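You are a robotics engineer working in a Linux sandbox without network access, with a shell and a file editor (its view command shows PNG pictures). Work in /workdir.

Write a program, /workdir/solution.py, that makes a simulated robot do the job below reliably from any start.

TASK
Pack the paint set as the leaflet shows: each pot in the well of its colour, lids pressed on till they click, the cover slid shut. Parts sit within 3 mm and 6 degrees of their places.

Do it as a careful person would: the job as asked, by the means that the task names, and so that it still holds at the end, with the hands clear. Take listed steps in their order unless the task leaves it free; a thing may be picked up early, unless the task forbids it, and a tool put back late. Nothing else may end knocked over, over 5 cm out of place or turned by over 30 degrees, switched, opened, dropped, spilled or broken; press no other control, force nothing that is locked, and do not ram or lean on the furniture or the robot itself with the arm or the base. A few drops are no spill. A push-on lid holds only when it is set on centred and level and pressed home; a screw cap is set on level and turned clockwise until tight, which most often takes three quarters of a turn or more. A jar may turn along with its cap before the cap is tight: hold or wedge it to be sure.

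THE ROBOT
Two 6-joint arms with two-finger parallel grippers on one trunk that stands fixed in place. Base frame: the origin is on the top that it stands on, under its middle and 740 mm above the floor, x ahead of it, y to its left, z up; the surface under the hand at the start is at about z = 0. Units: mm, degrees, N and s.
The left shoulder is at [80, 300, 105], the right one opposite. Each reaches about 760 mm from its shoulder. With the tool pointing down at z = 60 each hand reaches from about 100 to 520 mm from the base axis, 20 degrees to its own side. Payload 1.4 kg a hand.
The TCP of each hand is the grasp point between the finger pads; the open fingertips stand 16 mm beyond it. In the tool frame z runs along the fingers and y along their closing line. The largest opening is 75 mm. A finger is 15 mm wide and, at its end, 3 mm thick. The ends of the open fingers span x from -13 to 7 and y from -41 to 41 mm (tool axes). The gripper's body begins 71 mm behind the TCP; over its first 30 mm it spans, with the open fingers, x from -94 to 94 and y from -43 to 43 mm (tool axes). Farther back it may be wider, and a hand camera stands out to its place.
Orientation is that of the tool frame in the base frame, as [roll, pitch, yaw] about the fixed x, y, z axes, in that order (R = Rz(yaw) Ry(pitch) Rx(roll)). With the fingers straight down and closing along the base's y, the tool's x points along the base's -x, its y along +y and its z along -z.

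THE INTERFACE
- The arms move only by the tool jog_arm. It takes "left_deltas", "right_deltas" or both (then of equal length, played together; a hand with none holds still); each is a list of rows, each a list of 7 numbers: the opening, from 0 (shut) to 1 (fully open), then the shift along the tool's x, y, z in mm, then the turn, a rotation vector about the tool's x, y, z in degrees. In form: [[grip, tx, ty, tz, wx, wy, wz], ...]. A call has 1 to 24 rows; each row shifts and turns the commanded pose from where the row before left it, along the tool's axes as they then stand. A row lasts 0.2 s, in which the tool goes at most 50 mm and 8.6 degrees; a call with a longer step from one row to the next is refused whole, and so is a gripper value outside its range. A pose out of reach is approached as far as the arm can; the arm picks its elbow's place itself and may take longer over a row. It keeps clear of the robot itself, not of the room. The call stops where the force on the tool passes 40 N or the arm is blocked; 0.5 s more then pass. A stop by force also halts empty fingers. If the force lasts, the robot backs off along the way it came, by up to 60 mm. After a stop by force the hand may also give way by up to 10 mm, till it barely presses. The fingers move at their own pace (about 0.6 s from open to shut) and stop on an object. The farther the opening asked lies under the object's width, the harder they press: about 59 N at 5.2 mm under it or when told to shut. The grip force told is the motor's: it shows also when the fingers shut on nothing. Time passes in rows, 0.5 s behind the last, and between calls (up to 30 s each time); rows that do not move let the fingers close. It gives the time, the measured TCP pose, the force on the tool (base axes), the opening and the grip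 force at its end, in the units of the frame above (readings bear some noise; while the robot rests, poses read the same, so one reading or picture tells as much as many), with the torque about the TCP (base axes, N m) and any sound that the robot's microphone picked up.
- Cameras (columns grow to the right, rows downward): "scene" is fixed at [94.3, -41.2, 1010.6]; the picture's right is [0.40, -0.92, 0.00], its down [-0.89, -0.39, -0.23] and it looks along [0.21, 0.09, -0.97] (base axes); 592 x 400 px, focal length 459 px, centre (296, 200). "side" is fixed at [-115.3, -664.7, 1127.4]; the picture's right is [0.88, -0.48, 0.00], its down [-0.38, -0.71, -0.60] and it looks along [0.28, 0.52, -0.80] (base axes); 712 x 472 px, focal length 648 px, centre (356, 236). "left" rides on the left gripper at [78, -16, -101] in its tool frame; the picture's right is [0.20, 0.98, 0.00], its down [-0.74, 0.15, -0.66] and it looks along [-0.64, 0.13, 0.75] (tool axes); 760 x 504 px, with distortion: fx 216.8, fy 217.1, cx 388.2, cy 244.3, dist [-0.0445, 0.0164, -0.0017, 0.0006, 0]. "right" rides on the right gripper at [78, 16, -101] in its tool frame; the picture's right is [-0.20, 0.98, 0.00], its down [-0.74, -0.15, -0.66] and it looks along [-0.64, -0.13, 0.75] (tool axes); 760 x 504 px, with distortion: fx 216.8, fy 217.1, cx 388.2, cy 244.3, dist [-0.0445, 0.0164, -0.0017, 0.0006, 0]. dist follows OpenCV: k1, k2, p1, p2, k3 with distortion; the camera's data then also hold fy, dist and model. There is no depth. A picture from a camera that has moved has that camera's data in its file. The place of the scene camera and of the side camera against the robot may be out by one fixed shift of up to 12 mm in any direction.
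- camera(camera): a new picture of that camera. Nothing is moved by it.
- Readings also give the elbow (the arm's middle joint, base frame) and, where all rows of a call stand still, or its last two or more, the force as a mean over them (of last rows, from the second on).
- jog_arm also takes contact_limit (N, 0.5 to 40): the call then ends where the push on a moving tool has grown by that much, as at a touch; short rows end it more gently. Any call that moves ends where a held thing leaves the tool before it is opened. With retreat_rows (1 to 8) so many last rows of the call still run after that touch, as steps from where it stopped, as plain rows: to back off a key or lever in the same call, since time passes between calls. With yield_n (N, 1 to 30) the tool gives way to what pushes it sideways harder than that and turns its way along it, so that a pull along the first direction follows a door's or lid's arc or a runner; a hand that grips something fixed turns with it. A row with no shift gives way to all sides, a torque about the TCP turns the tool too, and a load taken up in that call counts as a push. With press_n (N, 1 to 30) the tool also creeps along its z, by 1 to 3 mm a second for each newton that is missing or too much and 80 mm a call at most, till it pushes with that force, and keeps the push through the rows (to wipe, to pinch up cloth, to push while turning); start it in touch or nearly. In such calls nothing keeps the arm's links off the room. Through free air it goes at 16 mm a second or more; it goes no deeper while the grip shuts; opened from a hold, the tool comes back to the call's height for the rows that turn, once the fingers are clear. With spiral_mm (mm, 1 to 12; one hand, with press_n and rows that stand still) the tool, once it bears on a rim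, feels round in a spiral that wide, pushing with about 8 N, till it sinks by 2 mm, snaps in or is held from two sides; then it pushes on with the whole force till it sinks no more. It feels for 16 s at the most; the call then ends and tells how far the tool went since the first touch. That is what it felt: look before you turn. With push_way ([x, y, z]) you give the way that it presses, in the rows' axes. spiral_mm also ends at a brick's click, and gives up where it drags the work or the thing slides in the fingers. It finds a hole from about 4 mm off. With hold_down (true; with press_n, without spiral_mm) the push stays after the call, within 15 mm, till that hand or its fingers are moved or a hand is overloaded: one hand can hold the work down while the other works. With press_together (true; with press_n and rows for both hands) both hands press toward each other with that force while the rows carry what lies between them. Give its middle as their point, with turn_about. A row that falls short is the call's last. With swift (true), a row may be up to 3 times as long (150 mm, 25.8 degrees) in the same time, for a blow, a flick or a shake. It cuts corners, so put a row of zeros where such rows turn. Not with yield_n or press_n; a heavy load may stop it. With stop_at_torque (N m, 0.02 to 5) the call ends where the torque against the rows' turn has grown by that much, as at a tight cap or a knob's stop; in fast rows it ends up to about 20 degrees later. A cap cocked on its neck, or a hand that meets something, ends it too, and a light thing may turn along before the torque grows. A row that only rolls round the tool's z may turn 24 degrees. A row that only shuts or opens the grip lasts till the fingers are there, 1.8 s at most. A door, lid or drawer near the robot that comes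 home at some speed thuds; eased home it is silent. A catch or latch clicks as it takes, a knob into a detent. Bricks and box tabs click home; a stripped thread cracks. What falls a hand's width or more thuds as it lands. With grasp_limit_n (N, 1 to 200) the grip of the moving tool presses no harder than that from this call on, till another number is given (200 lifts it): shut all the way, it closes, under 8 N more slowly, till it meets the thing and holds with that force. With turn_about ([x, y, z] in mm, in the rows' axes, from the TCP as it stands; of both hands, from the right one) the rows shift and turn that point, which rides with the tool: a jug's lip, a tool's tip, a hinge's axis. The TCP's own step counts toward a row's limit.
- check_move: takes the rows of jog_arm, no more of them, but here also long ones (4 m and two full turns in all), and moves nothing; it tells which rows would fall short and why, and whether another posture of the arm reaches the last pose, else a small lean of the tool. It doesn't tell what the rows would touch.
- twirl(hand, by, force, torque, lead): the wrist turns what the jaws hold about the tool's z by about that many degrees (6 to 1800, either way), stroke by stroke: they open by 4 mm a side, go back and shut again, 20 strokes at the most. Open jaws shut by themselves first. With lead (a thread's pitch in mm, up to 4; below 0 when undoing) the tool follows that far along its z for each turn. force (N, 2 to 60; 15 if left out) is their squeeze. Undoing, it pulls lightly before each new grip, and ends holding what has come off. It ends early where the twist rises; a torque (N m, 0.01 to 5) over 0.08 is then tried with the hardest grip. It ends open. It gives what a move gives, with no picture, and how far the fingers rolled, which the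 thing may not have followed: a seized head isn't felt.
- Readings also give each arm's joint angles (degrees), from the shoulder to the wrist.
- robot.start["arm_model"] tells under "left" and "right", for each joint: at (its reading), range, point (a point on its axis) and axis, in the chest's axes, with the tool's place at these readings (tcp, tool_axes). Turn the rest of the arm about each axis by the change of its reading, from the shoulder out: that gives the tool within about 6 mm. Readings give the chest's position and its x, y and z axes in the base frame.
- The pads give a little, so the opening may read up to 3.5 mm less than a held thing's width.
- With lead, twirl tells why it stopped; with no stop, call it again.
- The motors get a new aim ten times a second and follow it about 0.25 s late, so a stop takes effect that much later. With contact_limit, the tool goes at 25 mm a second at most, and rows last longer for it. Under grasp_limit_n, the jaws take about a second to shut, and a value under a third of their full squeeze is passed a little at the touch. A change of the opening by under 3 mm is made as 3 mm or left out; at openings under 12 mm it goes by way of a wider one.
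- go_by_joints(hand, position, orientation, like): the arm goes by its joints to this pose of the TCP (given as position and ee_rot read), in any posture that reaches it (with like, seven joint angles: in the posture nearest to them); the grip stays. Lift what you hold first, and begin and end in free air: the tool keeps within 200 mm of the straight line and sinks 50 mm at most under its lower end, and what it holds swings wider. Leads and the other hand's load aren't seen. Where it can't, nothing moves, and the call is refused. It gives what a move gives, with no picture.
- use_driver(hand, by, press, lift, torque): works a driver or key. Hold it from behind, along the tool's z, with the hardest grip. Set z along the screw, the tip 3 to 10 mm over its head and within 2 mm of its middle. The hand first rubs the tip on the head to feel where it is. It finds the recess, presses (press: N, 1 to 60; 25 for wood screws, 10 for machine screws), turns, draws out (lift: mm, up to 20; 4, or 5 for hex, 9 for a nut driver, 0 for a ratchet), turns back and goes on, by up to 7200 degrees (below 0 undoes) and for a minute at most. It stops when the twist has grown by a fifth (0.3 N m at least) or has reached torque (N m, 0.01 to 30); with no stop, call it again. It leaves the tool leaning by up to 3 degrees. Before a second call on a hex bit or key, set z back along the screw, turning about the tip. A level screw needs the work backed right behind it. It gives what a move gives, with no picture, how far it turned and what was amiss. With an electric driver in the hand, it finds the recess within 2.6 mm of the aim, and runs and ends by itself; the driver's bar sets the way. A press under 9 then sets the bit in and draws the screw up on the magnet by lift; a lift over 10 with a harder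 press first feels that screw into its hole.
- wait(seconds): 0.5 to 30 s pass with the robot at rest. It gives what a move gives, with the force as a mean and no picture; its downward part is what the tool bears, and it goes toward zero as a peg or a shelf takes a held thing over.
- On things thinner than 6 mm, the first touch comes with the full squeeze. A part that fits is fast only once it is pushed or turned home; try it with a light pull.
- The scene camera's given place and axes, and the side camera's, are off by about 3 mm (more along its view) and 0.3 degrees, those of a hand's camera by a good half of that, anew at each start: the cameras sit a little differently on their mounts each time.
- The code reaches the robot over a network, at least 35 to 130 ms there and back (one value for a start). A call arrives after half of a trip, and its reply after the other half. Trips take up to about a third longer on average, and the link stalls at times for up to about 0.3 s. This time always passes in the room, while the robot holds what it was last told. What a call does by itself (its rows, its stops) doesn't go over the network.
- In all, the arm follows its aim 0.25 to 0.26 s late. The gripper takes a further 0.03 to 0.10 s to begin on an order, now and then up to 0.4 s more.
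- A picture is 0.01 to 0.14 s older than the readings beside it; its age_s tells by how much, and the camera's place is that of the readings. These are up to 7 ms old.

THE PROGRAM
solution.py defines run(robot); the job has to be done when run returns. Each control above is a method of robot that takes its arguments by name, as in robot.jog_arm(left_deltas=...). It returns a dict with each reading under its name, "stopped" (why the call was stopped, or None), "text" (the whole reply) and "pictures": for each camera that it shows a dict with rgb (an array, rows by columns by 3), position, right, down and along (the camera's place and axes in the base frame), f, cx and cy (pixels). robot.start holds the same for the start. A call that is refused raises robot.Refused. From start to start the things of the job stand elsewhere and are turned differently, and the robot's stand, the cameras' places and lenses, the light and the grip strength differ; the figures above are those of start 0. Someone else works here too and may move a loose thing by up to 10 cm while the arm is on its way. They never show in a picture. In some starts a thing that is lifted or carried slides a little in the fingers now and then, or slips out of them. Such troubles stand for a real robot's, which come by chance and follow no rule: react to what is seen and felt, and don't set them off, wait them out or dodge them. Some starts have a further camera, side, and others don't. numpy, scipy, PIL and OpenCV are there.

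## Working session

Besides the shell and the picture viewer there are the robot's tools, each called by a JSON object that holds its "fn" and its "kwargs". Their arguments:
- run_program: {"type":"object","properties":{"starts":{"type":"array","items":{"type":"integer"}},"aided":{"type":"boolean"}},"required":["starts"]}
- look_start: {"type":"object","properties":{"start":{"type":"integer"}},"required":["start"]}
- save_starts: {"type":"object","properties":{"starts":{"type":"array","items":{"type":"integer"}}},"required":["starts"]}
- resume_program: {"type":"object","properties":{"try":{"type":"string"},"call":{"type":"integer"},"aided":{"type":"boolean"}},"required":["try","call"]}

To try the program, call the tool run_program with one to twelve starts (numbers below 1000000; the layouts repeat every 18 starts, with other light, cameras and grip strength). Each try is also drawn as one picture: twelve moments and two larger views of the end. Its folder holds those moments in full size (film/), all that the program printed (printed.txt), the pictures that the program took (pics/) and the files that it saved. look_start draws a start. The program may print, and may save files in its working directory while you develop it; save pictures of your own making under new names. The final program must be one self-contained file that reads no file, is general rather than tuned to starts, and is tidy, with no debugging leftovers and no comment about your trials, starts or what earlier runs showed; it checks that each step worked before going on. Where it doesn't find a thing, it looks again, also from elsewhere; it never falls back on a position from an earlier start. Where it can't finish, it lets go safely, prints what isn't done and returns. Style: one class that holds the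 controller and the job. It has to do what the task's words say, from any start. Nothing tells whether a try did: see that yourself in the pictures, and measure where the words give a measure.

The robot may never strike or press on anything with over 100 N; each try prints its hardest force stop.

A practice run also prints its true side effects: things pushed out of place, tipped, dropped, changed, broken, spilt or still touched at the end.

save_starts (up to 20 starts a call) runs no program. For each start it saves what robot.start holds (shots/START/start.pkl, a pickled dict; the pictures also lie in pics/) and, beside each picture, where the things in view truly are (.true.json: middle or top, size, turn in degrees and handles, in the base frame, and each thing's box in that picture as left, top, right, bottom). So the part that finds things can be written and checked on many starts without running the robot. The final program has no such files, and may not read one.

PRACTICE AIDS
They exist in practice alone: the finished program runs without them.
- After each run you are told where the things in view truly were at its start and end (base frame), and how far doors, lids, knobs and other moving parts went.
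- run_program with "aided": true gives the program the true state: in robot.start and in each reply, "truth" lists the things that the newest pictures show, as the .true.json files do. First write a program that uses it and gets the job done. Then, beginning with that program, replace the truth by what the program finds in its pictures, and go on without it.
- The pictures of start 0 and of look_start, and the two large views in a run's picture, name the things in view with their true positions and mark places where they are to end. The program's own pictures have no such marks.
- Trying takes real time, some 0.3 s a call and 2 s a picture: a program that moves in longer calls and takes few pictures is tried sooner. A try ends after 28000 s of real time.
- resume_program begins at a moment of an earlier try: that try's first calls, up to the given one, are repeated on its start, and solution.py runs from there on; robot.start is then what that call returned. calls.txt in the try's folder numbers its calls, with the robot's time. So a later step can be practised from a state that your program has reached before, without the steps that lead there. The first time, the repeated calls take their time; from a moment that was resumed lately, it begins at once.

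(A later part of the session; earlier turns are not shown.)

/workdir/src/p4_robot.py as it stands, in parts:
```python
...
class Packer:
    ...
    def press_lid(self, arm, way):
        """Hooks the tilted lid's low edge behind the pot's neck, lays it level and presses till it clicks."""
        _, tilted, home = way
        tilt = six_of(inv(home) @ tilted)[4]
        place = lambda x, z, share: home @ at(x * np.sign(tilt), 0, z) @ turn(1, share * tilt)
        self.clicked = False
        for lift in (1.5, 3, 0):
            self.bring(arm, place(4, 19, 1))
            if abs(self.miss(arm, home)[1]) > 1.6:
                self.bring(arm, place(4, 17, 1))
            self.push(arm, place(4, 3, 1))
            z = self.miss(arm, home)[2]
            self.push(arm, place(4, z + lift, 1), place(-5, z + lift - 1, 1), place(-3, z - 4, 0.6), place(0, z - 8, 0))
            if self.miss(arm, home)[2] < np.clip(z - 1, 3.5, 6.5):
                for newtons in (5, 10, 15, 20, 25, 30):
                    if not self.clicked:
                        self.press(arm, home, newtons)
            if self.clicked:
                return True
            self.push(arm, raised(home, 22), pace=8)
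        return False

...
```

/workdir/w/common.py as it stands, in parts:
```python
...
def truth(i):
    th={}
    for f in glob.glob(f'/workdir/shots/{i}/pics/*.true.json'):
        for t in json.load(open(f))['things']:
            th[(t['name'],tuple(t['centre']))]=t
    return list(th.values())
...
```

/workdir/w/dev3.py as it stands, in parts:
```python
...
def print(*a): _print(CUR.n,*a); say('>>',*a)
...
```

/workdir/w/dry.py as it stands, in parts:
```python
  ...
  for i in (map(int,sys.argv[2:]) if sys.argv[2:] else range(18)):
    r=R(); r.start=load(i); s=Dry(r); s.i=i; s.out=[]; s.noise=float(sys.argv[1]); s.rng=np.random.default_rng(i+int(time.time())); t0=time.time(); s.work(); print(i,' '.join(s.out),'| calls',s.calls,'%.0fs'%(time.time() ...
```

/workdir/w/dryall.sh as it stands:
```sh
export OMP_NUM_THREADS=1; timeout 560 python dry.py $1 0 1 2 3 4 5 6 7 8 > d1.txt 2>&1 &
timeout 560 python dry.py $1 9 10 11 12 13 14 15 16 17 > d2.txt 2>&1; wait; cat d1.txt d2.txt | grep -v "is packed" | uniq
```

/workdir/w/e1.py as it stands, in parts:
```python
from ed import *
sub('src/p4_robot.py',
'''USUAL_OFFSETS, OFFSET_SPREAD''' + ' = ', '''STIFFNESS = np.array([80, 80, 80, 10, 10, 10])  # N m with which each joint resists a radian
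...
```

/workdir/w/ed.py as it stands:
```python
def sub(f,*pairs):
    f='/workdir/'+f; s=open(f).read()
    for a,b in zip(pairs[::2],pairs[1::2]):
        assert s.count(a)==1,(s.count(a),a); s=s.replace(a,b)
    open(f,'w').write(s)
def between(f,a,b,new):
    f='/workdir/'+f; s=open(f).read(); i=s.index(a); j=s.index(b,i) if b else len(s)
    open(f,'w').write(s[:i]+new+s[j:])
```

{"fn": "resume_program", "kwargs": {"try": "034_start93", "call": 267}}

```text
start 93: the program ran to its end; ended at 901 s after 295 calls; force stops 0; side effects: none; picture: runs/036_start93/film.png
truly, at the start (base frame, mm): paint case middle [353.0, 33.0, 26.0], turned -12.0 degrees; long divider middle [300.0, 312.0, 14.0], turned 0.0 degrees; short divider middle [300.0, 277.0, 14.0], turned 0.0 degrees; short divider middle [300.0, 242.0, 14.0], turned 0.0 degrees; short divider middle [300.0, 207.0, 14.0], turned 0.0 degrees; paint pot middle [205.0, -143.0, 16.0], turned -36.0 degrees; paint pot middle [550.0, -218.0, 16.0], turned 151.0 degrees; paint pot middle [202.0, -70.0, 16.0], turned 116.0 degrees; paint pot middle [93.0, -64.0, 16.0], turned -150.0 degrees; chunky brush middle [147.0, 190.0, 6.0], turned -109.0 degrees; sliding cover middle [271.0, -346.0, 10.0], turned -3.0 degrees; pot lid middle [244.0, -198.0, 6.0], turned 82.0 degrees; pot lid middle [397.0, -121.0, 6.0], turned 144.0 degrees; pot lid middle [327.0, -139.0, 6.0], turned -156.0 degrees; pot lid middle [420.0, -197.0, 6.0], turned 144.0 degrees; umbrella piece middle [363.0, -506.0, 141.0], turned -70.0 degrees
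truly, at the end (base frame, mm): paint case middle [419.0, 57.0, 26.0], turned -35.0 degrees; long divider middle [409.0, 43.0, 21.0], turned -35.0 degrees; short divider middle [383.0, 81.0, 21.0], turned 55.0 degrees; short divider middle [418.0, 56.0, 21.0], turned 54.0 degrees; short divider middle [453.0, 31.0, 21.0], turned 55.0 degrees; paint pot middle [377.0, 111.0, 20.0], turned 4.0 degrees; paint pot middle [412.0, 86.0, 20.0], turned -96.0 degrees; paint pot middle [448.0, 61.0, 20.0], turned 156.0 degrees; paint pot middle [495.0, 49.0, 26.0], turned 138.0 degrees; chunky brush middle [395.0, 27.0, 29.0], turned -35.0 degrees; sliding cover middle [271.0, -346.0, 10.0], turned -3.0 degrees; pot lid middle [412.0, 86.0, 35.0], turned 105.0 degrees; pot lid middle [448.0, 61.0, 35.0], turned 136.0 degrees; pot lid middle [377.0, 111.0, 35.0], turned -148.0 degrees; pot lid middle [495.0, 49.0, 41.0], turned 129.0 degrees; leaflet middle [630.0, 71.0, 133.0], turned -87.0 degrees
380 lid of the blue pot: the lid of the blue pot does not go into its place
390 lid of the blue pot: the lid of the blue pot is not where it was
481 lid of the blue pot: the lid of the blue pot does not go into its place
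550 lid of the blue pot: the lid of the blue pot does not go into its place
560 lid of the blue pot: the lid of the blue pot is not where it was
562 real 541
```

```bash
cd /workdir; grep -v "spot\|load " runs/036_start93/dev.txt | cut -c1-200
```

```text
267 # mark lid of the red pot
267 == lid of the red pot left lean 30 hold 0 val 0.80 from [ 329 -138    0    0] goal None case [358  27   0 -60]
280   push [ 3.5 -0.3  8.7 -0.4 14.9  0.3] F [2.3, -0.9, 6.5]
281   push [-1.1  0.5  2.6 -0.   0.1 -0.1] F [3.2, -2.7, 0.5]
282   push [-1.8 -0.6  1.3  0.1  0.4 -0.2] 5 N F [2.2, 0.6, 8.7]
283      mean F [-0.3, 0.0, 7.8] [-0.05, -0.04, -0.03] q [-31.8 -83.2 104.3 -43.8 -11.5 -19.7] c-q [0.  1.8 1.5 2.4 0.8 0. ]
284   push [-2.8  0.7  0.4  0.1  0.6 -0.1] 10 N F [-3.9, 1.3, 11.4]
285      mean F [-1.6, 0.2, 12.3] [-0.08, -0.1, -0.03] q [-31.8 -83.1 104.3 -43.7 -11.4 -19.7] c-q [ 0.   2.9  2.6  4.1  1.2 -0. ]
286   !! jog_arm None snap []
286   push [-3.6  0.3 -0.9  0.3  1.  -0.1] 15 N F [0.8, 0.0, 18.2]
287      mean F [0.5, -0.4, 17.9] [-0.16, -0.11, -0.02] q [-31.9 -83.  104.3 -43.6 -11.1 -19.8] c-q [ 0.1  3.9  3.6  5.7  1.5 -0.1]
290 # mark lid of the yellow pot
290 == lid of the yellow pot left lean 30 hold 0 val 0.81 from [ 245 -198    0    0] goal None case [357  26  -1 -60]
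303   push [ 3.1 -0.1  6.3 -0.4 15.   0.1] F [0.1, 0.8, 4.7]
304   push [-0.9  0.3  2.2  0.  -0.1 -0. ] F [3.7, -2.2, 3.2]
305   push [-1.5  0.1  0.7 -0.   0.3  0. ] 5 N F [-3.3, 1.7, 8.4]
306      mean F [-0.3, 0.7, 8.5] [-0.05, -0.04, -0.04] q [-33.5 -73.1  92.2 -38.9 -17.3 -32.3] c-q [0.1 1.9 1.7 2.  1.1 0. ]
307   push [-1.6 -0.4 -0.2  0.1  0.6 -0.2] 10 N F [0.6, 1.8, 13.8]
308      mean F [-0.4, 0.2, 13.2] [-0.12, -0.02, -0.01] q [-33.5 -73.   92.2 -38.8 -17.1 -32.3] c-q [ 0.1  3.1  2.7  3.4  1.7 -0.1]
309   !! jog_arm None snap []
309   push [-3.2  0.1 -1.6  0.2  0.7 -0. ] 15 N F [1.2, 0.5, 16.3]
310      mean F [-0.6, 0.5, 17.3] [-0.17, -0.07, -0.03] q [-33.5 -73.   92.5 -38.9 -16.9 -32.3] c-q [ 0.1  4.4  3.5  5.   2.3 -0.2]
313 # mark lid of the green pot
313 == lid of the green pot left lean 30 hold 0 val 0.80 from [ 399 -120    0    0] goal None case [357  26  -1 -60]
326   push [ 2.3  0.1  7.1 -0.3 15.1  0. ] F [3.0, -0.8, 5.0]
327   push [-1.5  0.9  2.9 -0.2  0.3  0.2] F [3.6, -3.4, 2.9]
328   push [-2.3  0.2  1.2 -0.1  0.6  0. ] 5 N F [1.4, -0.3, 11.0]
329      mean F [0.6, -1.4, 9.2] [-0.05, 0.03, 0.01] q [-37.8 -66.8  84.1 -41.1  -8.6 -14. ] c-q [-0.1  2.   2.2  1.7  0.7 -0. ]
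330   push [-3.1  0.6 -0.1  0.1  0.9  0. ] 10 N F [-0.3, 0.3, 13.4]
331      mean F [1.6, -0.2, 14.2] [-0.04, -0.04, 0.03] q [-37.9 -66.7  84.3 -41.2  -8.4 -14.1] c-q [-0.   3.3  3.2  3.6  1.  -0. ]
332   !! jog_arm None snap []
332   push [-4.8  0.2 -1.7  0.2  1.   0.1] 15 N F [-3.7, 2.4, 16.5]
333      mean F [-1.0, 1.7, 16.6] [-0.2, -0.11, -0.02] q [-37.9 -66.9  84.8 -41.5  -8.2 -14.2] c-q [ 0.   4.9  3.8  5.8  1.2 -0.1]
336 # mark lid of the blue pot
336 == lid of the blue pot right lean 30 hold 0 val 0.65 from [ 423 -195    0    0] goal None case [357  26  -1 -59]
356   push [ -4.3  -0.3   5.8   0.2 -15.1  -0. ] F [4.1, 0.5, 2.2]
357   push [ 1.1 -0.4  2.9 -0.1 -0.6 -0.1] F [-3.7, -3.6, 1.7]
358   push [-0.2 -0.7  1.4 -0.1 -0.2 -0. ] 5 N F [-2.9, -2.6, 6.6]
359      mean F [0.6, -1.2, 7.4] [0.07, 0.0, 0.02] q [ 31.2 -51.6  59.5 -12.7  30.1  70.2] c-q [ 0.   2.5  0.9  1.  -2.1  0.3]
360   push [-1.2 -0.9  0.6 -0.2  0.1 -0.1] 10 N F [-0.2, -0.2, 11.5]
361      mean F [0.1, 0.0, 11.7] [0.09, 0.03, -0.04] q [ 31.1 -51.6  59.6 -12.8  29.7  70.2] c-q [ 0.   4.   1.7  1.4 -3.3  0.6]
362   push [-1.7 -1.2 -0.4 -0.2  0.3  0.1] 15 N F [-2.2, -0.9, 15.5]
363   !! wait None snap []
363      mean F [-1.6, -1.3, 15.6] [0.18, -0.07, -0.01] q [ 31.1 -51.3  59.4 -12.5  29.7  70.6] c-q [ 0.1  5.2  2.8  1.4 -4.7  0.4]
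364   push [-1.3  0.1 -1.9  0.2  0.6  0.3] 20 N F [-4.5, -2.7, 18.7]
365      mean F [-3.5, -1.2, 19.6] [0.25, -0.11, 0.02] q [ 31.2 -51.2  59.4 -12.5  29.5  70.5] c-q [-0.1  6.6  3.8  1.6 -6.1  0.7]
366   push [-3.2  1.5 -5.8  0.7  0.9  0.3] 25 N F [-3.3, -0.7, 24.3]
367      mean F [-2.8, -0.8, 25.1] [0.29, -0.11, 0.02] q [ 31.1 -50.8  59.5 -12.3  29.3  70.7] c-q [ 0.   7.7  4.5  1.6 -7.4  0.7]
368   push [ -4.1   1.9 -10.1   0.9   1.3   0.4] 30 N F [3.0, 2.0, 29.0]
369      mean F [0.5, 1.7, 28.8] [0.26, -0.04, -0.03] q [ 31.1 -50.4  59.8 -12.5  29.   70.8] c-q [ 0.   8.8  5.2  2.  -8.7  0.7]
370   push [ 0.3 -0.2 22.4  0.5 -0.1 -0.2] F [0.2, 0.4, -3.2]
373   push [ -4.    2.    5.1   0.7 -14.7  -0.2] F [2.0, 0.9, 2.7]
374   push [ 4.8 -1.4  6.5 -0.2 -1.4 -0. ] F [-4.7, -2.3, 1.2]
375   push [-0.8 -1.3 22.2 -0.1  0.   0.2] F [2.1, 0.3, -1.3]
378   push [ -3.4   0.6   4.6   0.6 -14.7  -0.2] F [0.8, 1.1, 2.7]
379   push [ 4.4 -1.4  6.5 -0.3 -0.9  0.1] F [-8.0, -4.2, -0.1]
380   push [-0.3 -1.5 23.4 -0.1 -0.1  0.1] F [6.9, 3.6, -1.2]
380 >> lid of the blue pot: the lid of the blue pot does not go into its place
388 == lid of the blue pot right lean 38 hold 0 val 0.60 from [495 -79   0  30] goal None case [363  25  -3 -59]
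390 >> lid of the blue pot: the lid of the blue pot is not where it was
396   locate case 1 0.7 [359  28   0 -59]
396   locate cover 1 0.85 None
398   locate cover 3 0.85 None
401   locate cover 4 0.85 None
403   locate cover 6 0.85 [ 267 -348    0   -2]
403   locate lid of the blue pot 6 0.89 [518 -74   0   0]
405 == lid of the blue pot right lean 24 hold 0 val 0.12 from [518 -74   0   0] goal [445 -85   0  45] case [359  28   0 -59]
409 == lid of the blue pot right lean 30 hold 1 val 0.32 from [495 -77  22   0] goal None case [359  28   0 -59]
414 == lid of the blue pot left lean 30 hold 0 val 0.32 from [495 -76  21  75] goal None case [359  28   0 -59]
433   push [ 3.4 -0.   3.8 -0.2 15.3  0. ] F [1.8, -1.3, 2.4]
434   push [-1.3  1.   1.3  0.   0.3  0.1] F [3.1, -3.3, 2.1]
435   push [-2.3  1.4 -0.2  0.2  0.6  0. ] 5 N F [1.0, -1.3, 7.5]
436      mean F [-0.5, 1.0, 7.0] [0.0, -0.05, -0.01] q [-41.6 -58.6  73.1 -39.6   0.3   2.3] c-q [-0.   2.2  1.6  2.3 -0.1  0.1]
437   push [-2.6  1.1 -0.9  0.2  0.8 -0. ] 10 N F [2.4, -2.1, 12.7]
438      mean F [0.5, -0.1, 11.7] [-0.04, -0.1, -0.01] q [-41.7 -58.5  73.1 -39.5   0.4   2.2] c-q [ 0.1  3.7  2.7  4.2 -0.1  0.1]
439   push [-4.5 -0.1 -2.2  0.4  1.3 -0.2] 15 N F [-4.1, 4.1, 14.4]
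440      mean F [-2.8, 2.7, 16.8] [-0.2, -0.17, 0.01] q [-41.7 -58.4  73.1 -39.1   0.6   2.2] c-q [ 0.   5.3  3.9  5.9 -0.2  0.1]
441   push [-5.8  0.8 -3.1  0.4  1.6 -0.1] 20 N F [-2.0, 2.7, 19.6]
442      mean F [-1.0, 2.5, 21.1] [-0.22, -0.2, -0.03] q [-41.7 -58.3  73.2 -38.9   0.6   2.2] c-q [ 0.1  6.8  4.9  7.7 -0.2  0.1]
443   push [-8.8  1.1 -9.5  0.4  2.6 -0.1] 25 N F [0.4, 0.5, 24.5]
444      mean F [0.5, 0.9, 24.9] [-0.24, -0.27, -0.02] q [-41.6 -57.8  73.6 -39.    0.7   2.1] c-q [ 0.   8.   5.6  9.8 -0.2  0.1]
445   push [ -9.6   0.2 -11.2   0.6   3.   -0.2] 30 N F [0.0, 0.7, 29.2]
446      mean F [-2.1, 2.2, 28.8] [-0.34, -0.32, -0.05] q [-41.8 -57.6  73.5 -38.6   0.8   2.1] c-q [ 0.2  9.4  6.9 11.5 -0.3  0.1]
447   push [ 2.9 -0.3 23.6 -0.3  0.2  0.3] F [5.8, -4.5, 0.0]
450   push [ 3.6 -0.7  4.5 -0.  15.3  0.1] F [6.5, -4.3, 2.3]
451   push [-1.9  0.6  1.4 -0.   0.4  0.2] F [1.8, -3.0, 2.9]
452   push [-2.8  0.3 -0.1  0.1  0.8  0.1] 5 N F [-3.5, 3.1, 6.0]
453      mean F [-3.6, 3.6, 5.7] [-0.11, -0.1, 0.01] q [-41.6 -58.3  72.7 -39.1   0.4   2.4] c-q [ 0.   2.1  1.9  1.9 -0.1 -0. ]
454   push [-3.2  0.7 -0.8  0.3  0.9  0.1] 10 N F [-0.3, 0.0, 12.7]
455      mean F [0.2, -0.8, 12.6] [-0.05, -0.05, 0.01] q [-41.7 -58.3  72.8 -39.2   0.4   2.3] c-q [ 0.   3.7  3.   4.  -0.1  0. ]
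456   push [-4.2  0.7 -1.7  0.3  1.2  0.1] 15 N F [-1.3, 1.1, 16.6]
457      mean F [-0.5, 2.4, 17.7] [-0.12, -0.14, -0.02] q [-41.6 -58.2  72.8 -38.9   0.5   2.3] c-q [ 0.   5.3  4.1  5.7 -0.1 -0. ]
458   push [-7.7  0.1 -4.6  0.4  1.9 -0.1] 20 N F [0.0, 0.6, 21.5]
459      mean F [-1.3, 0.8, 21.7] [-0.1, -0.18, -0.01] q [-41.7 -58.1  73.  -38.6   0.6   2.2] c-q [ 0.1  6.8  5.   7.4 -0.2 -0. ]
460   push [ -9.1   0.1 -10.1   0.4   2.7  -0.1] 25 N F [-2.6, 1.6, 24.5]
461      mean F [-0.6, 1.1, 25.2] [-0.25, -0.3, 0.0] q [-41.6 -57.5  73.2 -38.5   0.7   2.1] c-q [ 0.   7.8  6.   9.3 -0.2  0. ]
462   push [ -9.8   0.9 -10.7   0.5   2.8  -0.1] 30 N F [2.2, -1.9, 29.8]
463      mean F [1.0, -0.5, 29.2] [-0.26, -0.28, 0.03] q [-41.7 -57.4  73.3 -38.5   0.7   2.1] c-q [ 0.1  9.4  7.1 11.3 -0.2  0. ]
464   push [ 0.2 -0.6 19.7 -0.2  0.5  0.2] F [-3.9, 3.2, -3.7]
467   push [ 5.1  0.1 13.2 -0.2 14.1  0.1] F [3.2, -3.0, 3.9]
468   push [-2.   0.9  1.9 -0.1  1.1  0.2] F [7.8, -6.1, 1.2]
469   push [-2.9 -0.8  0.   0.1  1.1 -0. ] 5 N F [5.1, -2.9, 9.2]
470      mean F [1.5, -1.4, 8.4] [-0.01, -0.01, -0.03] q [-41.7 -58.1  72.2 -38.6   0.2   2.3] c-q [ 0.1  1.9  2.4  1.5 -0.1 -0. ]
471   push [-3.6  0.8 -1.   0.2  1.2  0. ] 10 N F [-2.4, 1.7, 13.1]
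472      mean F [0.3, 1.1, 13.3] [-0.07, -0.04, -0.02] q [-41.7 -58.1  72.4 -38.6   0.4   2.3] c-q [ 0.1  3.5  3.4  3.4 -0.2 -0. ]
473   push [-4.9  0.6 -2.3  0.2  1.4  0.1] 15 N F [-4.5, 3.8, 15.1]
474      mean F [-1.9, 1.5, 17.5] [-0.12, -0.12, -0.04] q [-41.7 -58.   72.5 -38.6   0.5   2.3] c-q [ 0.1  5.1  4.4  5.5 -0.2 -0.1]
475   push [-6.1  1.6 -3.2  0.4  1.7  0.2] 20 N F [-3.8, 3.7, 20.4]
476      mean F [-1.1, 2.5, 20.7] [-0.18, -0.19, 0.0] q [-41.6 -58.   72.7 -38.4   0.5   2.2] c-q [-0.   6.7  5.3  7.2 -0.1 -0. ]
477   push [ -9.2   0.5 -10.2   0.5   2.7  -0. ] 25 N F [-0.7, 1.4, 23.8]
478      mean F [-1.1, -0.3, 24.5] [-0.22, -0.2, 0.0] q [-41.6 -57.4  73.  -38.4   0.7   2.1] c-q [ 0.   7.7  6.2  9.2 -0.2  0. ]
479   push [-10.1   1.6 -11.    0.5   2.9  -0. ] 30 N F [-0.2, -0.2, 29.1]
480      mean F [0.4, 0.0, 28.4] [-0.25, -0.27, -0.02] q [-41.6 -57.4  73.1 -38.3   0.6   2.1] c-q [-0.   9.3  7.2 11.1 -0.1  0. ]
481   push [ 0.  -0.  20.  -0.1  0.6  0.1] F [0.8, -0.5, -2.7]
481 >> lid of the blue pot: the lid of the blue pot does not go into its place
489 == lid of the blue pot left lean 30 hold 0 val 0.34 from [ 419 -132    0  -30] goal None case [357  25  -2 -60]
502   push [ 2.2 -0.   4.8 -0.1 15.2 -0.2] F [-4.0, 3.8, -0.7]
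503   push [-2.4  0.7  1.8  0.1  0.2  0.3] F [2.7, -2.4, 1.9]
504   push [-3.2  0.2  0.3  0.3  0.4  0.1] 5 N F [-0.4, 0.4, 6.7]
505      mean F [-0.7, 0.7, 6.8] [-0.09, -0.04, 0.03] q [-40.  -58.1  72.6 -38.3  -7.5 -12.5] c-q [ 0.2  2.7  1.2  2.4  0.3 -0.1]
506   push [-3.9 -0.  -0.4  0.4  0.6  0.2] 10 N F [3.0, -1.5, 13.8]
507      mean F [0.8, -0.7, 12.7] [-0.1, -0.11, 0.02] q [-39.9 -58.   72.5 -38.   -7.4 -12.6] c-q [ 0.1  4.2  2.5  4.   0.6 -0.1]
508   push [-5.4  1.4 -1.9  0.4  1.   0.3] 15 N F [-1.5, 0.5, 17.8]
509      mean F [-1.0, 0.8, 18.1] [-0.16, -0.15, 0.04] q [-39.8 -57.9  72.5 -37.9  -7.3 -12.6] c-q [-0.   5.7  3.6  5.7  0.9 -0.2]
510   push [-6.3 -1.1 -2.9  0.4  1.4  0. ] 20 N F [-2.8, 3.6, 20.8]
511      mean F [-2.1, 2.1, 20.8] [-0.28, -0.21, 0.0] q [-40.  -57.8  72.6 -37.6  -7.2 -12.7] c-q [ 0.1  7.2  4.6  7.3  1.2 -0.2]
512   push [-9.6 -0.4 -9.8  0.2  2.5  0.2] 25 N F [-0.8, 0.0, 23.8]
513      mean F [-1.5, 1.5, 24.6] [-0.3, -0.28, 0.02] q [-39.9 -57.2  72.8 -37.4  -7.1 -12.8] c-q [ 0.1  8.2  5.6  9.   1.5 -0.2]
514   push [-10.6   0.1 -10.9   0.1   2.7   0.2] 30 N F [-1.3, 0.6, 29.0]
515      mean F [-1.8, 1.8, 28.6] [-0.38, -0.31, 0.01] q [-39.9 -57.2  73.  -37.4  -6.9 -12.7] c-q [ 0.1  9.8  6.5 10.9  1.8 -0.4]
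516   push [-0.6 -0.1 21.8 -0.3  0.2  0.1] F [4.6, -1.6, -1.0]
519   push [ 2.3  0.3  4.8 -0.1 15.4  0.1] F [5.3, -4.4, 6.0]
520   push [-2.8  1.3  1.8  0.1  0.5  0.3] F [-1.0, 0.4, 2.0]
521   push [-3.5  0.8  0.4  0.2  0.7  0.2] 5 N F [0.0, 0.6, 9.9]
522      mean F [0.1, 0.4, 8.7] [-0.04, 0.01, 0.06] q [-39.9 -57.4  71.4 -37.   -7.5 -12.5] c-q [ 0.   2.5  1.8  1.7  0.3 -0.1]
523   push [-4.1  0.2 -0.7  0.4  1.   0.1] 10 N F [-2.3, 3.6, 11.7]
524      mean F [-2.7, 2.7, 12.3] [-0.16, -0.11, 0.02] q [-40.  -57.3  71.4 -36.8  -7.3 -12.5] c-q [ 0.1  4.   2.9  3.4  0.6 -0.2]
525   push [-5.2  1.7 -1.3  0.4  1.1  0.2] 15 N F [0.3, 0.1, 17.4]
526      mean F [-2.9, 2.1, 16.6] [-0.17, -0.13, 0.0] q [-40.  -57.4  71.5 -36.7  -7.2 -12.7] c-q [ 0.1  5.6  3.9  5.1  0.9 -0.1]
527   push [-8.3  1.2 -4.2  0.1  2.   0.2] 20 N F [-0.9, -0.6, 22.7]
528      mean F [-2.2, 0.5, 22.7] [-0.22, -0.26, 0.03] q [-39.9 -57.1  71.6 -36.3  -7.1 -12.7] c-q [-0.1  7.   4.9  6.5  1.2 -0.2]
529   push [-10.1   0.9  -9.3   0.    2.8   0.2] 25 N F [0.5, -1.4, 26.5]
530      mean F [-0.1, -0.7, 24.4] [-0.3, -0.29, 0.01] q [-39.9 -56.5  71.6 -36.1  -7.  -12.7] c-q [-0.   8.   6.   8.1  1.5 -0.2]
531   push [-10.3  -0.3 -10.5   0.    2.9   0.1] 30 N F [-2.5, 1.9, 29.7]
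532      mean F [-1.1, 1.0, 29.5] [-0.35, -0.34, 0.01] q [-40.  -56.5  71.8 -36.1  -6.9 -12.8] c-q [ 0.   9.6  7.  10.   1.8 -0.3]
533   push [-1.1  0.4 18.9 -0.1  0.6  0.1] F [-0.1, 0.5, -2.5]
536   push [ 2.1 -0.3  5.1 -0.2 15.3 -0.1] F [-3.1, 1.4, 0.6]
537   push [-3.4  0.4  1.8 -0.1  0.5  0.3] F [3.1, -3.7, 3.1]
538   push [-4.2 -0.1  0.3  0.1  0.8  0.2] 5 N F [0.8, -0.8, 8.1]
539      mean F [-0.2, -0.4, 7.0] [0.0, 0.02, 0.06] q [-40.1 -57.5  71.5 -37.   -7.1 -12.3] c-q [ 0.   2.5  1.7  1.5  0.3 -0.1]
540   push [-4.7 -0.4 -0.7  0.1  1.1  0.2] 10 N F [-0.3, 0.9, 13.1]
541      mean F [-0.4, -0.1, 12.6] [-0.04, -0.09, 0.01] q [-40.1 -57.4  71.5 -37.   -6.9 -12.3] c-q [ 0.   4.   2.8  3.3  0.6 -0.2]
542   push [-5.5  0.1 -1.6  0.2  1.3  0.2] 15 N F [1.0, -0.8, 18.7]
543      mean F [-0.3, -0.6, 18.5] [-0.1, -0.07, -0.01] q [-40.1 -57.4  71.6 -36.9  -6.9 -12.5] c-q [-0.   5.6  3.9  5.1  0.9 -0.1]
544   push [-8.8 -0.4 -4.3  0.1  1.9  0.2] 20 N F [-0.1, -1.3, 22.3]
545      mean F [-0.2, 0.8, 21.7] [-0.16, -0.13, 0.03] q [-40.1 -57.5  72.2 -36.8  -6.7 -12.5] c-q [-0.   7.3  4.4  6.9  1.1 -0.2]
546   push [-10.7  -0.3  -9.7  -0.1   2.8   0.3] 25 N F [-0.3, 0.4, 24.4]
547      mean F [-1.4, 2.2, 25.1] [-0.28, -0.2, -0.02] q [-40.1 -56.7  72.  -36.5  -6.7 -12.6] c-q [-0.   8.2  5.7  8.4  1.5 -0.2]
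548   push [-11.2  -0.1 -10.6   0.    3.    0.3] 30 N F [1.8, -0.8, 30.7]
549      mean F [0.5, 0.4, 30.5] [-0.34, -0.24, 0.03] q [-40.  -56.6  72.  -36.4  -6.6 -12.7] c-q [-0.1  9.7  6.8 10.2  1.7 -0.2]
550   push [-0.2  0.1 19.8 -0.2  0.5  0.1] F [1.4, -0.7, -1.4]
550 >> lid of the blue pot: the lid of the blue pot does not go into its place
558 == lid of the blue pot left lean 30 hold 0 val 0.26 from [488  42   0 -61] goal None case [357  25  -2 -60]
560 >> lid of the blue pot: the lid of the blue pot is not where it was
562 >> real 541
```

```bash
cd /workdir/w; python - <<'P'
from ed import *
sub('src/p4_robot.py','(5, 10, 15, 20, 25, 30)','(5, 10, 15, 19, 23, 27)')
P
sh dryall.sh 0
```

```text
0 CALl15 div:L6/0.98 div:L6/0.98 div:L6/0.97 div:L12/0.94 pot:L24/0.57 pot:L12/0.96 pot:L30/0.81 pot:L18/0.92 bru:L12/0.54 lid:L12/0.96 lid:L0/0.67 lid:L18/0.91 lid:L12/0.96 CALr15 cov:R6/0.83->(305,-120,-15) cov:R24/0.83 | calls 321 5s
1 CALr14 div:R30/0.76 div:R24/0.81 div:R18/0.86 div:R12/0.91 pot:R18/0.62 pot:R30/0.65 pot:R24/0.62 pot:R24/0.65 bru:R6b/0.87 lid:R24/0.85 lid:R-8/0.52 lid:R18/0.91 lid:R18/0.91 cov:R12/0.88 | calls 289 5s
2 CALr15 cas:R18e/0.64->(335,-50,165) CALl15 div:L12/0.95 div:L24/0.84 div:L18/0.88 div:L12/0.92 pot:R24/0.75 pot:R24/0.74 pot:R18/0.92 pot:R12/0.96 bru:R12b/0.64 lid:R30/0.79 lid:R24/0.82 lid:R6/0.98 lid:R12/0.95 cov:R12b/0.91 | calls 328 11s
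3 CALl15 cas:L18/0.80->(360,25,-59) div:L12/0.96 div:L12/0.96 div:L18/0.90 div:L24/0.84 pot:L18/0.91 CALr15 pot:R24/0.62 pot:L18/0.82 pot:L18/0.83 bru:L0/0.31 lid:L24/0.85 lid:L30/0.80 lid:L24/0.86 lid:R24/0.75 cov:R18/0.77 | calls 332 9s
4 CALl15 div:L18/0.91 div:L18/0.91 div:L12/0.95 div:L12/0.94 CALr15 pot:R30/0.82 pot:R24/0.84 pot:R18/0.91 pot:R12/0.97 bru:L-24b/0.21->(305,125,29) bru:L6b/0.39 lid:L24/0.67 lid:L30/0.81 lid:L18/0.91 lid:L18/0.91 cov:R30b/0.29 | calls 330 7s
5 CALr15 CALl15 lid:L12/0.94->(445,125,-30) cas:L38c/0.64->(385,-25,-90) div:L18/0.90 div:L12/0.92 div:L18/0.88 div:L24/0.83 pot:R30/0.70 pot:R24/0.86 pot:R18/0.91 pot:R18/0.92 bru:R6b/0.64 lid:R24/0.84 lid:L18/0.82 lid:R-8/0.51 lid:R12/0.96 cov:R18/0.85 | calls 345 13s
6 CALr14 div:R12/0.92 div:R6/0.94 div:R6/0.94 div:R6/0.95 pot:R24/0.86 pot:R12/0.88 pot:R12/0.87 pot:R18/0.92 bru:R0/0.88 lid:R6/0.79 lid:R6/0.98 lid:R38c/0.03 lid:R6/0.98 cov:R12/0.89 | calls 288 5s
7 CALr14 div:R6/0.94 div:R6/0.94 div:R6/0.95 div:R6/0.96 pot:R18/0.85 pot:R12/0.96 pot:R12/0.92 pot:R18/0.92 bru:R0/0.72 lid:R12/0.96 lid:R6/0.98 lid:R12/0.96 lid:R12/0.96 cov:R18/0.90 | calls 289 4s
8 CALr15 CALl15 div:L12/0.95 div:L12/0.94 div:L12/0.93 div:L18/0.88 pot:L18/0.91 pot:R12/0.87 pot:R18/0.91 pot:R12/0.94 bru:R0b/0.36 lid:R12/0.96 lid:R-16/0.35->(165,-155,-59) lid:R6/0.96 lid:R6/0.98 lid:R6/0.98 cov:R12/0.93 | calls 323 7s
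9 CALr15 CALl15 div:L12b/0.95 div:L12/0.94 div:L18/0.88 div:L30/0.78 pot:L18/0.91 pot:R12/0.87 pot:R12/0.96 pot:R12/0.97 bru:L12/0.58 lid:R12/0.87 lid:R6/0.95 lid:R12/0.96 lid:R6/0.97 cov:R6/0.93 | calls 317 6s
10 CALr15 CALl15 div:L18/0.90 div:L12/0.94 div:L18/0.88 div:L24/0.83 pot:R24/0.78 pot:R18/0.88 pot:R12/0.96 pot:R12/0.97 bru:R6b/0.78 lid:R12b/0.25 lid:R18/0.80 lid:R12/0.93 lid:R6/0.96 cov:R18/0.90 | calls 308 6s
11 CALr15 div:R30/0.76 div:R24/0.81 div:R18/0.86 div:R12/0.91 pot:R18/0.71 pot:R18/0.92 pot:R12/0.97 pot:R12/0.96 bru:R6/0.79->(410,-260,90) bru:R0b/0.80 lid:R12/0.96 lid:R6/0.81 lid:R6/0.98 lid:R12/0.96 cov:R-16/0.32->(235,-330,0) cov:R6/0.77 | calls 325 7s
12 CALl15 div:L6/0.98 div:L6/0.98 div:L6/0.97 div:L12/0.94 CALr15 pot:R30/0.81 pot:L6/0.64 pot:L12/0.95 pot:L18/0.91 bru:L12/0.60 lid:L24/0.81 lid:L24/0.87 lid:L12/0.96 lid:L18/0.91 cov:R24/0.76 | calls 316 5s
13 CALl15 div:L6/0.98 div:L12/0.96 div:L6/0.97 div:L6/0.96 pot:L24/0.87 pot:L12/0.96 CALr15 pot:R24/0.83 pot:L12/0.86 bru:L38b/0.64->(340,-15,-165) bru:L12b/0.64 lid:L12/0.94 lid:L12/0.97 lid:L24/0.83 lid:R18/0.82 cov:R6/0.77->(340,-120,-105) cov:R30b/0.77 | calls 346 5s
14 CALr14 div:R12/0.91 div:R12/0.91 div:R6/0.93 div:R6/0.94 pot:R24/0.85 pot:R12/0.96 pot:R0/0.27 pot:R12/0.78 bru:R-8b/0.64->(130,-120,150) bru:R0/0.82 lid:R-24/0.09 [gap 3 room 11] [gap 3 room 23] [gap 1 room 8] lid:R6/0.91 lid:R6/0.98 lid:R6/0.98 cov:R24/0.81 | calls 303 6s
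15 CALl15 div:L12/0.96 div:L18/0.91 div:L12/0.95 div:L6/0.96 pot:L24/0.86 pot:L30/0.80 pot:L24/0.86 pot:L12/0.96 CALr15 bru:R6b/0.64->(235,-50,165) bru:L6b/0.63 lid:L18/0.89 lid:L30/0.81 lid:R18/0.82 lid:R18/0.91 cov:R18b/0.54 | calls 330 6s
16 CALr15 CALl15 div:L12b/0.95 div:L12/0.94 div:L12/0.93 div:L18/0.88 pot:L12/0.97 pot:R12/0.84 pot:R18/0.91 pot:R6/0.70 bru:L12/0.58 lid:R12/0.85 lid:R12/0.96 lid:R6/0.98 lid:R6/0.98 cov:R12/0.94 | calls 318 6s
17 CALr14 cas:R12b/0.72->(360,-375,-120) div:R6/0.94 div:R6/0.94 div:R6/0.95 div:R6/0.96 pot:R24/0.86 pot:R12/0.96 pot:R38/0.58 pot:R12/0.82 bru:R0/0.66 lid:R-8/0.51 lid:R12/0.96 lid:R6/0.98 lid:R12/0.95 cov:R18/0.92 | calls 302 9s
```

```bash
cd /workdir/w; sed 's/s.work()/s.feet=[]; s.work()/' dry.py > dry0.py; python dry0.py 0 6 14 17 8 | grep -v packed; python - <<'P'
from lib import *
for i in (6,14):
    print(i,[(t['name'][:9],np.round(t['centre'][:2]).astype(int).tolist()) for t in truth(i) if t['name'] in('pot lid','paint pot','paint case','long divider','chunky brush','sliding cover')])
P
grep -h "== lid" ../runs/0[23]*_start{6,14,60,68,78,86,104}/dev.txt 2>/dev/null | cut -c1-140
```

```text
6 CALr14 div:R12/0.92 div:R6/0.94 div:R6/0.94 div:R6/0.95 pot:R24/0.86 pot:R12/0.88 pot:R12/0.87 pot:R18/0.92 bru:R0/0.88 lid:R6/0.79 lid:R6/0.98 lid:R38c/0.03 lid:R6/0.98 cov:R12/0.89 | calls 288 5s
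14 CALr14 div:R12/0.91 div:R12/0.91 div:R6/0.93 div:R6/0.94 pot:R24/0.85 pot:R12/0.96 pot:R0/0.27 pot:R12/0.78 bru:R0b/0.88 lid:R-24/0.09 [gap 3 room 11] [gap 3 room 23] [gap 1 room 8] lid:R6/0.91 lid:R6/0.98 lid:R6/0.98 cov:R24/0.81 | calls 288 6s
17 CALr14 cas:R12d/0.87->(335,-400,-165) div:R6/0.94 div:R6/0.94 div:R6/0.95 div:R6/0.96 pot:R24/0.86 pot:R12/0.96 pot:R38/0.58 pot:R12/0.92 bru:R6/0.83->(165,-505,-135) bru:R6b/0.82 lid:R12c/0.28 lid:R12/0.96 lid:R6/0.98 lid:R12/0.95 cov:R18/0.92 | calls 314 7s
8 CALr15 CALl15 div:L12/0.95 div:L12/0.94 div:L12/0.93 div:L18/0.88 pot:L18/0.91 pot:R12/0.87 pot:R18/0.91 pot:R12/0.94 bru:R0b/0.36 lid:R12/0.96 lid:R0/0.28 lid:R6/0.98 lid:R6/0.98 cov:R12/0.93 | calls 309 5s
6 [('paint cas', [288, -302]), ('long divi', [300, -38]), ('paint pot', [479, -265]), ('paint pot', [147, -170]), ('paint pot', [404, -336]), ('paint pot', [473, -417]), ('chunky br', [245, -469]), ('sliding c', [265, -677]), ('pot lid', [131, -420]), ('pot lid', [415, -223]), ('pot lid', [558, -533]), ('pot lid', [311, -541])]
14 [('paint cas', [296, -247]), ('long divi', [300, 12]), ('paint pot', [123, -526]), ('paint pot', [424, -176]), ('paint pot', [131, -401]), ('paint pot', [245, -391]), ('chunky br', [118, -127]), ('sliding c', [386, -612]), ('pot lid', [141, -306]), ('pot lid', [132, -184]), ('pot lid', [329, -436]), ('pot lid', [409, -268])]
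325 == lid of the red pot right lean 12 hold 0 val 0.96 from [ 425 -222    0    0] goal None case [ 297 -298    0  -90]
343 == lid of the yellow pot right lean 6 hold 0 val 0.98 from [ 320 -544    0    0] goal None case [ 296 -298    0  -90]
362 == lid of the green pot right lean 38 hold 0 val 0.23 from [ 569 -535    0    0] goal None case [ 298 -298    1  -90]
380 == lid of the blue pot right lean 6 hold 0 val 0.98 from [ 297 -518    0    0] goal None case [ 296 -297    0  -90]
406 == lid of the blue pot right lean 0 hold 0 val 0.46 from [ 138 -423    0    0] goal None case [ 296 -299    0  -90]
264 == lid of the red pot right lean 12 hold 0 val 0.96 from [ 413 -271    0    0] goal None case [ 295 -245    0  -89]
284 == lid of the yellow pot right lean 6 hold 0 val 0.98 from [ 332 -439    0    0] goal None case [ 294 -245    0  -89]
303 == lid of the green pot right lean 12 hold 0 val 0.82 from [ 134 -186    0    0] goal None case [ 294 -246    1  -89]
321 == lid of the blue pot right lean -32 hold 0 val 0.03 from [ 143 -309    0    0] goal [ 165 -330    0  -75] case [ 295 -246    0  -89]
237 == lid of the red pot right lean 12 hold 0 val 0.96 from [ 428 -221    0    0] goal None case [ 294 -300    0  -91]
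255 == lid of the yellow pot right lean 6 hold 0 val 0.98 from [ 322 -546    0    0] goal None case [ 294 -299    0  -91]
274 == lid of the green pot right lean 38 hold 2 val 0.31 from [ 574 -538    0    0] goal None case [ 295 -299    1  -91]
294 == lid of the blue pot right lean 6 hold 0 val 0.98 from [ 297 -539    0    0] goal None case [ 294 -298    0  -91]
342 == lid of the blue pot right lean 0 hold 0 val 0.46 from [ 141 -419    0    0] goal None case [ 294 -300    0  -91]
262 == lid of the red pot right lean 12 hold 0 val 0.96 from [ 415 -268    0    0] goal None case [ 288 -247    0  -88]
283 == lid of the yellow pot right lean 6 hold 0 val 0.98 from [ 333 -437    0    0] goal None case [ 287 -248    0  -88]
303 == lid of the green pot right lean 12 hold 0 val 0.83 from [ 133 -182    0    0] goal None case [ 288 -248    0  -88]
322 == lid of the blue pot right lean 18 hold 0 val 0.91 from [ 116 -680    0    0] goal None case [ 289 -247    0  -87]
370 == lid of the blue pot right lean 30 hold 0 val 0.73 from [ 111 -675    0    0] goal None case [ 288 -248    0  -87]
417 == lid of the blue pot right lean -16 hold 0 val 0.63 from [ 109 -678    0    0] goal None case [ 288 -248    0  -87]
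464 == lid of the blue pot right lean 12 hold 0 val 0.64 from [ 113 -678    0    0] goal None case [ 288 -248    0  -87]
511 == lid of the blue pot right lean 6 hold 0 val 0.59 from [232  60   0   0] goal None case [ 288 -248    0  -87]
221 == lid of the red pot right lean 18 hold 0 val 0.90 from [ 409 -265    0    0] goal None case [ 288 -244    0  -87]
242 == lid of the yellow pot right lean 6 hold 0 val 0.98 from [ 327 -434    0    0] goal None case [ 288 -245    0  -87]
264 == lid of the green pot right lean -24 hold 0 val 0.05 from [ 139 -304    0    0] goal None case [ 288 -245    0  -87]
283 == lid of the blue pot right lean 12 hold 0 val 0.82 from [ 131 -181    0    0] goal None case [ 287 -245   -1  -87]
```

```bash
cd /workdir/w; ls ../shots | tr '\n' ' '; export OMP_NUM_THREADS=1; (for k in 1 2 3 4; do python dry.py 3 6 24 | grep -v packed | sed 's/.*bru/bru/'; done > d1.txt 2>&1 &  for k in 1 2 3 4; do python dry.py 3 14 32 | grep -v packed| sed 's/.*bru/bru/'; done > d2.txt 2>&1; wait); cat d1.txt d2.txt | cut -c1-250
```

```text
0 1 10 11 12 13 14 15 16 17 2 3 4 5 6 7 8 9 Traceback (most recent call last):
  File "/workdir/w/dry.py", line 53, in <module>
    r=R(); r.start=load(i); s=Dry(r); s.i=i; s.out=[]; s.noise=float(sys.argv[1]); s.rng=np.random.default_rng(i+int(time.time())); t0=time.time(); s.work(); print(i,' '.join(s.out),'| calls',s.calls,'%.0fs'%(time.time()-t0),flush=True)
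                   ~~~~^^^
  File "/workdir/w/common.py", line 2, in load
    def load(i): return pickle.load(open(f'/workdir/shots/{i}/start.pkl','rb'))
                                    ~~~~^^^^^^^^^^^^^^^^^^^^^^^^^^^^^^^^^^^^^^
FileNotFoundError: [Errno 2] No such file or directory: '/workdir/shots/24/start.pkl'
bru:R0/0.88 lid:R0/0.81 lid:R6/0.98 lid:R38/0.15 lid:R6/0.98 cov:R12/0.90 | calls 287 5s
Traceback (most recent call last):
  File "/workdir/w/dry.py", line 53, in <module>
    r=R(); r.start=load(i); s=Dry(r); s.i=i; s.out=[]; s.noise=float(sys.argv[1]); s.rng=np.random.default_rng(i+int(time.time())); t0=time.time(); s.work(); print(i,' '.join(s.out),'| calls',s.calls,'%.0fs'%(time.time()-t0),flush=True)
                   ~~~~^^^
  File "/workdir/w/common.py", line 2, in load
    def load(i): return pickle.load(open(f'/workdir/shots/{i}/start.pkl','rb'))
                                    ~~~~^^^^^^^^^^^^^^^^^^^^^^^^^^^^^^^^^^^^^^
FileNotFoundError: [Errno 2] No such file or directory: '/workdir/shots/24/start.pkl'
bru:R6/0.87 lid:R6/0.79 lid:R6/0.98 lid:R-32c/0.08 lid:R6/0.98 cov:R12/0.90 | calls 286 5s
Traceback (most recent call last):
  File "/workdir/w/dry.py", line 53, in <module>
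    r=R(); r.start=load(i); s=Dry(r); s.i=i; s.out=[]; s.noise=float(sys.argv[1]); s.rng=np.random.default_rng(i+int(time.time())); t0=time.time(); s.work(); print(i,' '.join(s.out),'| calls',s.calls,'%.0fs'%(time.time()-t0),flush=True)
                   ~~~~^^^
  File "/workdir/w/common.py", line 2, in load
    def load(i): return pickle.load(open(f'/workdir/shots/{i}/start.pkl','rb'))
                                    ~~~~^^^^^^^^^^^^^^^^^^^^^^^^^^^^^^^^^^^^^^
FileNotFoundError: [Errno 2] No such file or directory: '/workdir/shots/24/start.pkl'
bru:R0/0.88 lid:R0/0.67 lid:R6/0.98 lid:R38/0.35 lid:R6/0.98 cov:R12/0.89 | calls 288 5s
Traceback (most recent call last):
  File "/workdir/w/dry.py", line 53, in <module>
    r=R(); r.start=load(i); s=Dry(r); s.i=i; s.out=[]; s.noise=float(sys.argv[1]); s.rng=np.random.default_rng(i+int(time.time())); t0=time.time(); s.work(); print(i,' '.join(s.out),'| calls',s.calls,'%.0fs'%(time.time()-t0),flush=True)
                   ~~~~^^^
  File "/workdir/w/common.py", line 2, in load
    def load(i): return pickle.load(open(f'/workdir/shots/{i}/start.pkl','rb'))
                                    ~~~~^^^^^^^^^^^^^^^^^^^^^^^^^^^^^^^^^^^^^^
FileNotFoundError: [Errno 2] No such file or directory: '/workdir/shots/24/start.pkl'
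bru:R0/0.88 lid:R6/0.82 lid:R6/0.98 lid:R-32c/0.10 lid:R6/0.98 cov:R18/0.87 | calls 287 5s
Traceback (most recent call last):
  File "/workdir/w/dry.py", line 53, in <module>
    r=R(); r.start=load(i); s=Dry(r); s.i=i; s.out=[]; s.noise=float(sys.argv[1]); s.rng=np.random.default_rng(i+int(time.time())); t0=time.time(); s.work(); print(i,' '.join(s.out),'| calls',s.calls,'%.0fs'%(time.time()-t0),flush=True)
                   ~~~~^^^
  File "/workdir/w/common.py", line 2, in load
    def load(i): return pickle.load(open(f'/workdir/shots/{i}/start.pkl','rb'))
                                    ~~~~^^^^^^^^^^^^^^^^^^^^^^^^^^^^^^^^^^^^^^
FileNotFoundError: [Errno 2] No such file or directory: '/workdir/shots/32/start.pkl'
brush: the left arm finds no free way
brush: the left arm finds no free way
brush: the left arm finds no free way
brush: the left arm finds no free way
brush: the left arm finds no free way
the left arm finds no free way
brush, lid of the red pot, lid of the yellow pot, lid of the green pot, lid of the blue pot, cover
bru:R6b/0.69 | calls 205 5s
Traceback (most recent call last):
  File "/workdir/w/dry.py", line 53, in <module>
    r=R(); r.start=load(i); s=Dry(r); s.i=i; s.out=[]; s.noise=float(sys.argv[1]); s.rng=np.random.default_rng(i+int(time.time())); t0=time.time(); s.work(); print(i,' '.join(s.out),'| calls',s.calls,'%.0fs'%(time.time()-t0),flush=True)
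                   ~~~~^^^
  File "/workdir/w/common.py", line 2, in load
    def load(i): return pickle.load(open(f'/workdir/shots/{i}/start.pkl','rb'))
                                    ~~~~^^^^^^^^^^^^^^^^^^^^^^^^^^^^^^^^^^^^^^
FileNotFoundError: [Errno 2] No such file or directory: '/workdir/shots/32/start.pkl'
bru:R0b/0.88 lid:R-24/0.12 [gap 3 room 11] [gap 4 room 23] [gap 2 room 8] lid:R6/0.91 lid:R6/0.98 lid:R6/0.98 cov:R24/0.81 | calls 302 7s
Traceback (most recent call last):
  File "/workdir/w/dry.py", line 53, in <module>
    r=R(); r.start=load(i); s=Dry(r); s.i=i; s.out=[]; s.noise=float(sys.argv[1]); s.rng=np.random.default_rng(i+int(time.time())); t0=time.time(); s.work(); print(i,' '.join(s.out),'| calls',s.calls,'%.0fs'%(time.time()-t0),flush=True)
                   ~~~~^^^
  File "/workdir/w/common.py", line 2, in load
    def load(i): return pickle.load(open(f'/workdir/shots/{i}/start.pkl','rb'))
                                    ~~~~^^^^^^^^^^^^^^^^^^^^^^^^^^^^^^^^^^^^^^
FileNotFoundError: [Errno 2] No such file or directory: '/workdir/shots/32/start.pkl'
bru:R0b/0.72 lid:R-32/0.08->(165,-330,-75) [gap 4 room 22] [gap 1 room 6] lid:R-8/0.46 lid:R6/0.94 lid:R6/0.98 lid:R6/0.98 cov:R24/0.81 | calls 301 7s
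Traceback (most recent call last):
  File "/workdir/w/dry.py", line 53, in <module>
    r=R(); r.start=load(i); s=Dry(r); s.i=i; s.out=[]; s.noise=float(sys.argv[1]); s.rng=np.random.default_rng(i+int(time.time())); t0=time.time(); s.work(); print(i,' '.join(s.out),'| calls',s.calls,'%.0fs'%(time.time()-t0),flush=True)
                   ~~~~^^^
  File "/workdir/w/common.py", line 2, in load
    def load(i): return pickle.load(open(f'/workdir/shots/{i}/start.pkl','rb'))
                                    ~~~~^^^^^^^^^^^^^^^^^^^^^^^^^^^^^^^^^^^^^^
FileNotFoundError: [Errno 2] No such file or directory: '/workdir/shots/32/start.pkl'
brush: the left arm finds no free way
brush: the left arm finds no free way
brush: the left arm finds no free way
brush: the left arm finds no free way
brush: the left arm finds no free way
the left arm finds no free way
brush, lid of the red pot, lid of the yellow pot, lid of the green pot, lid of the blue pot, cover
bru:R0/0.72 | calls 219 5s
```

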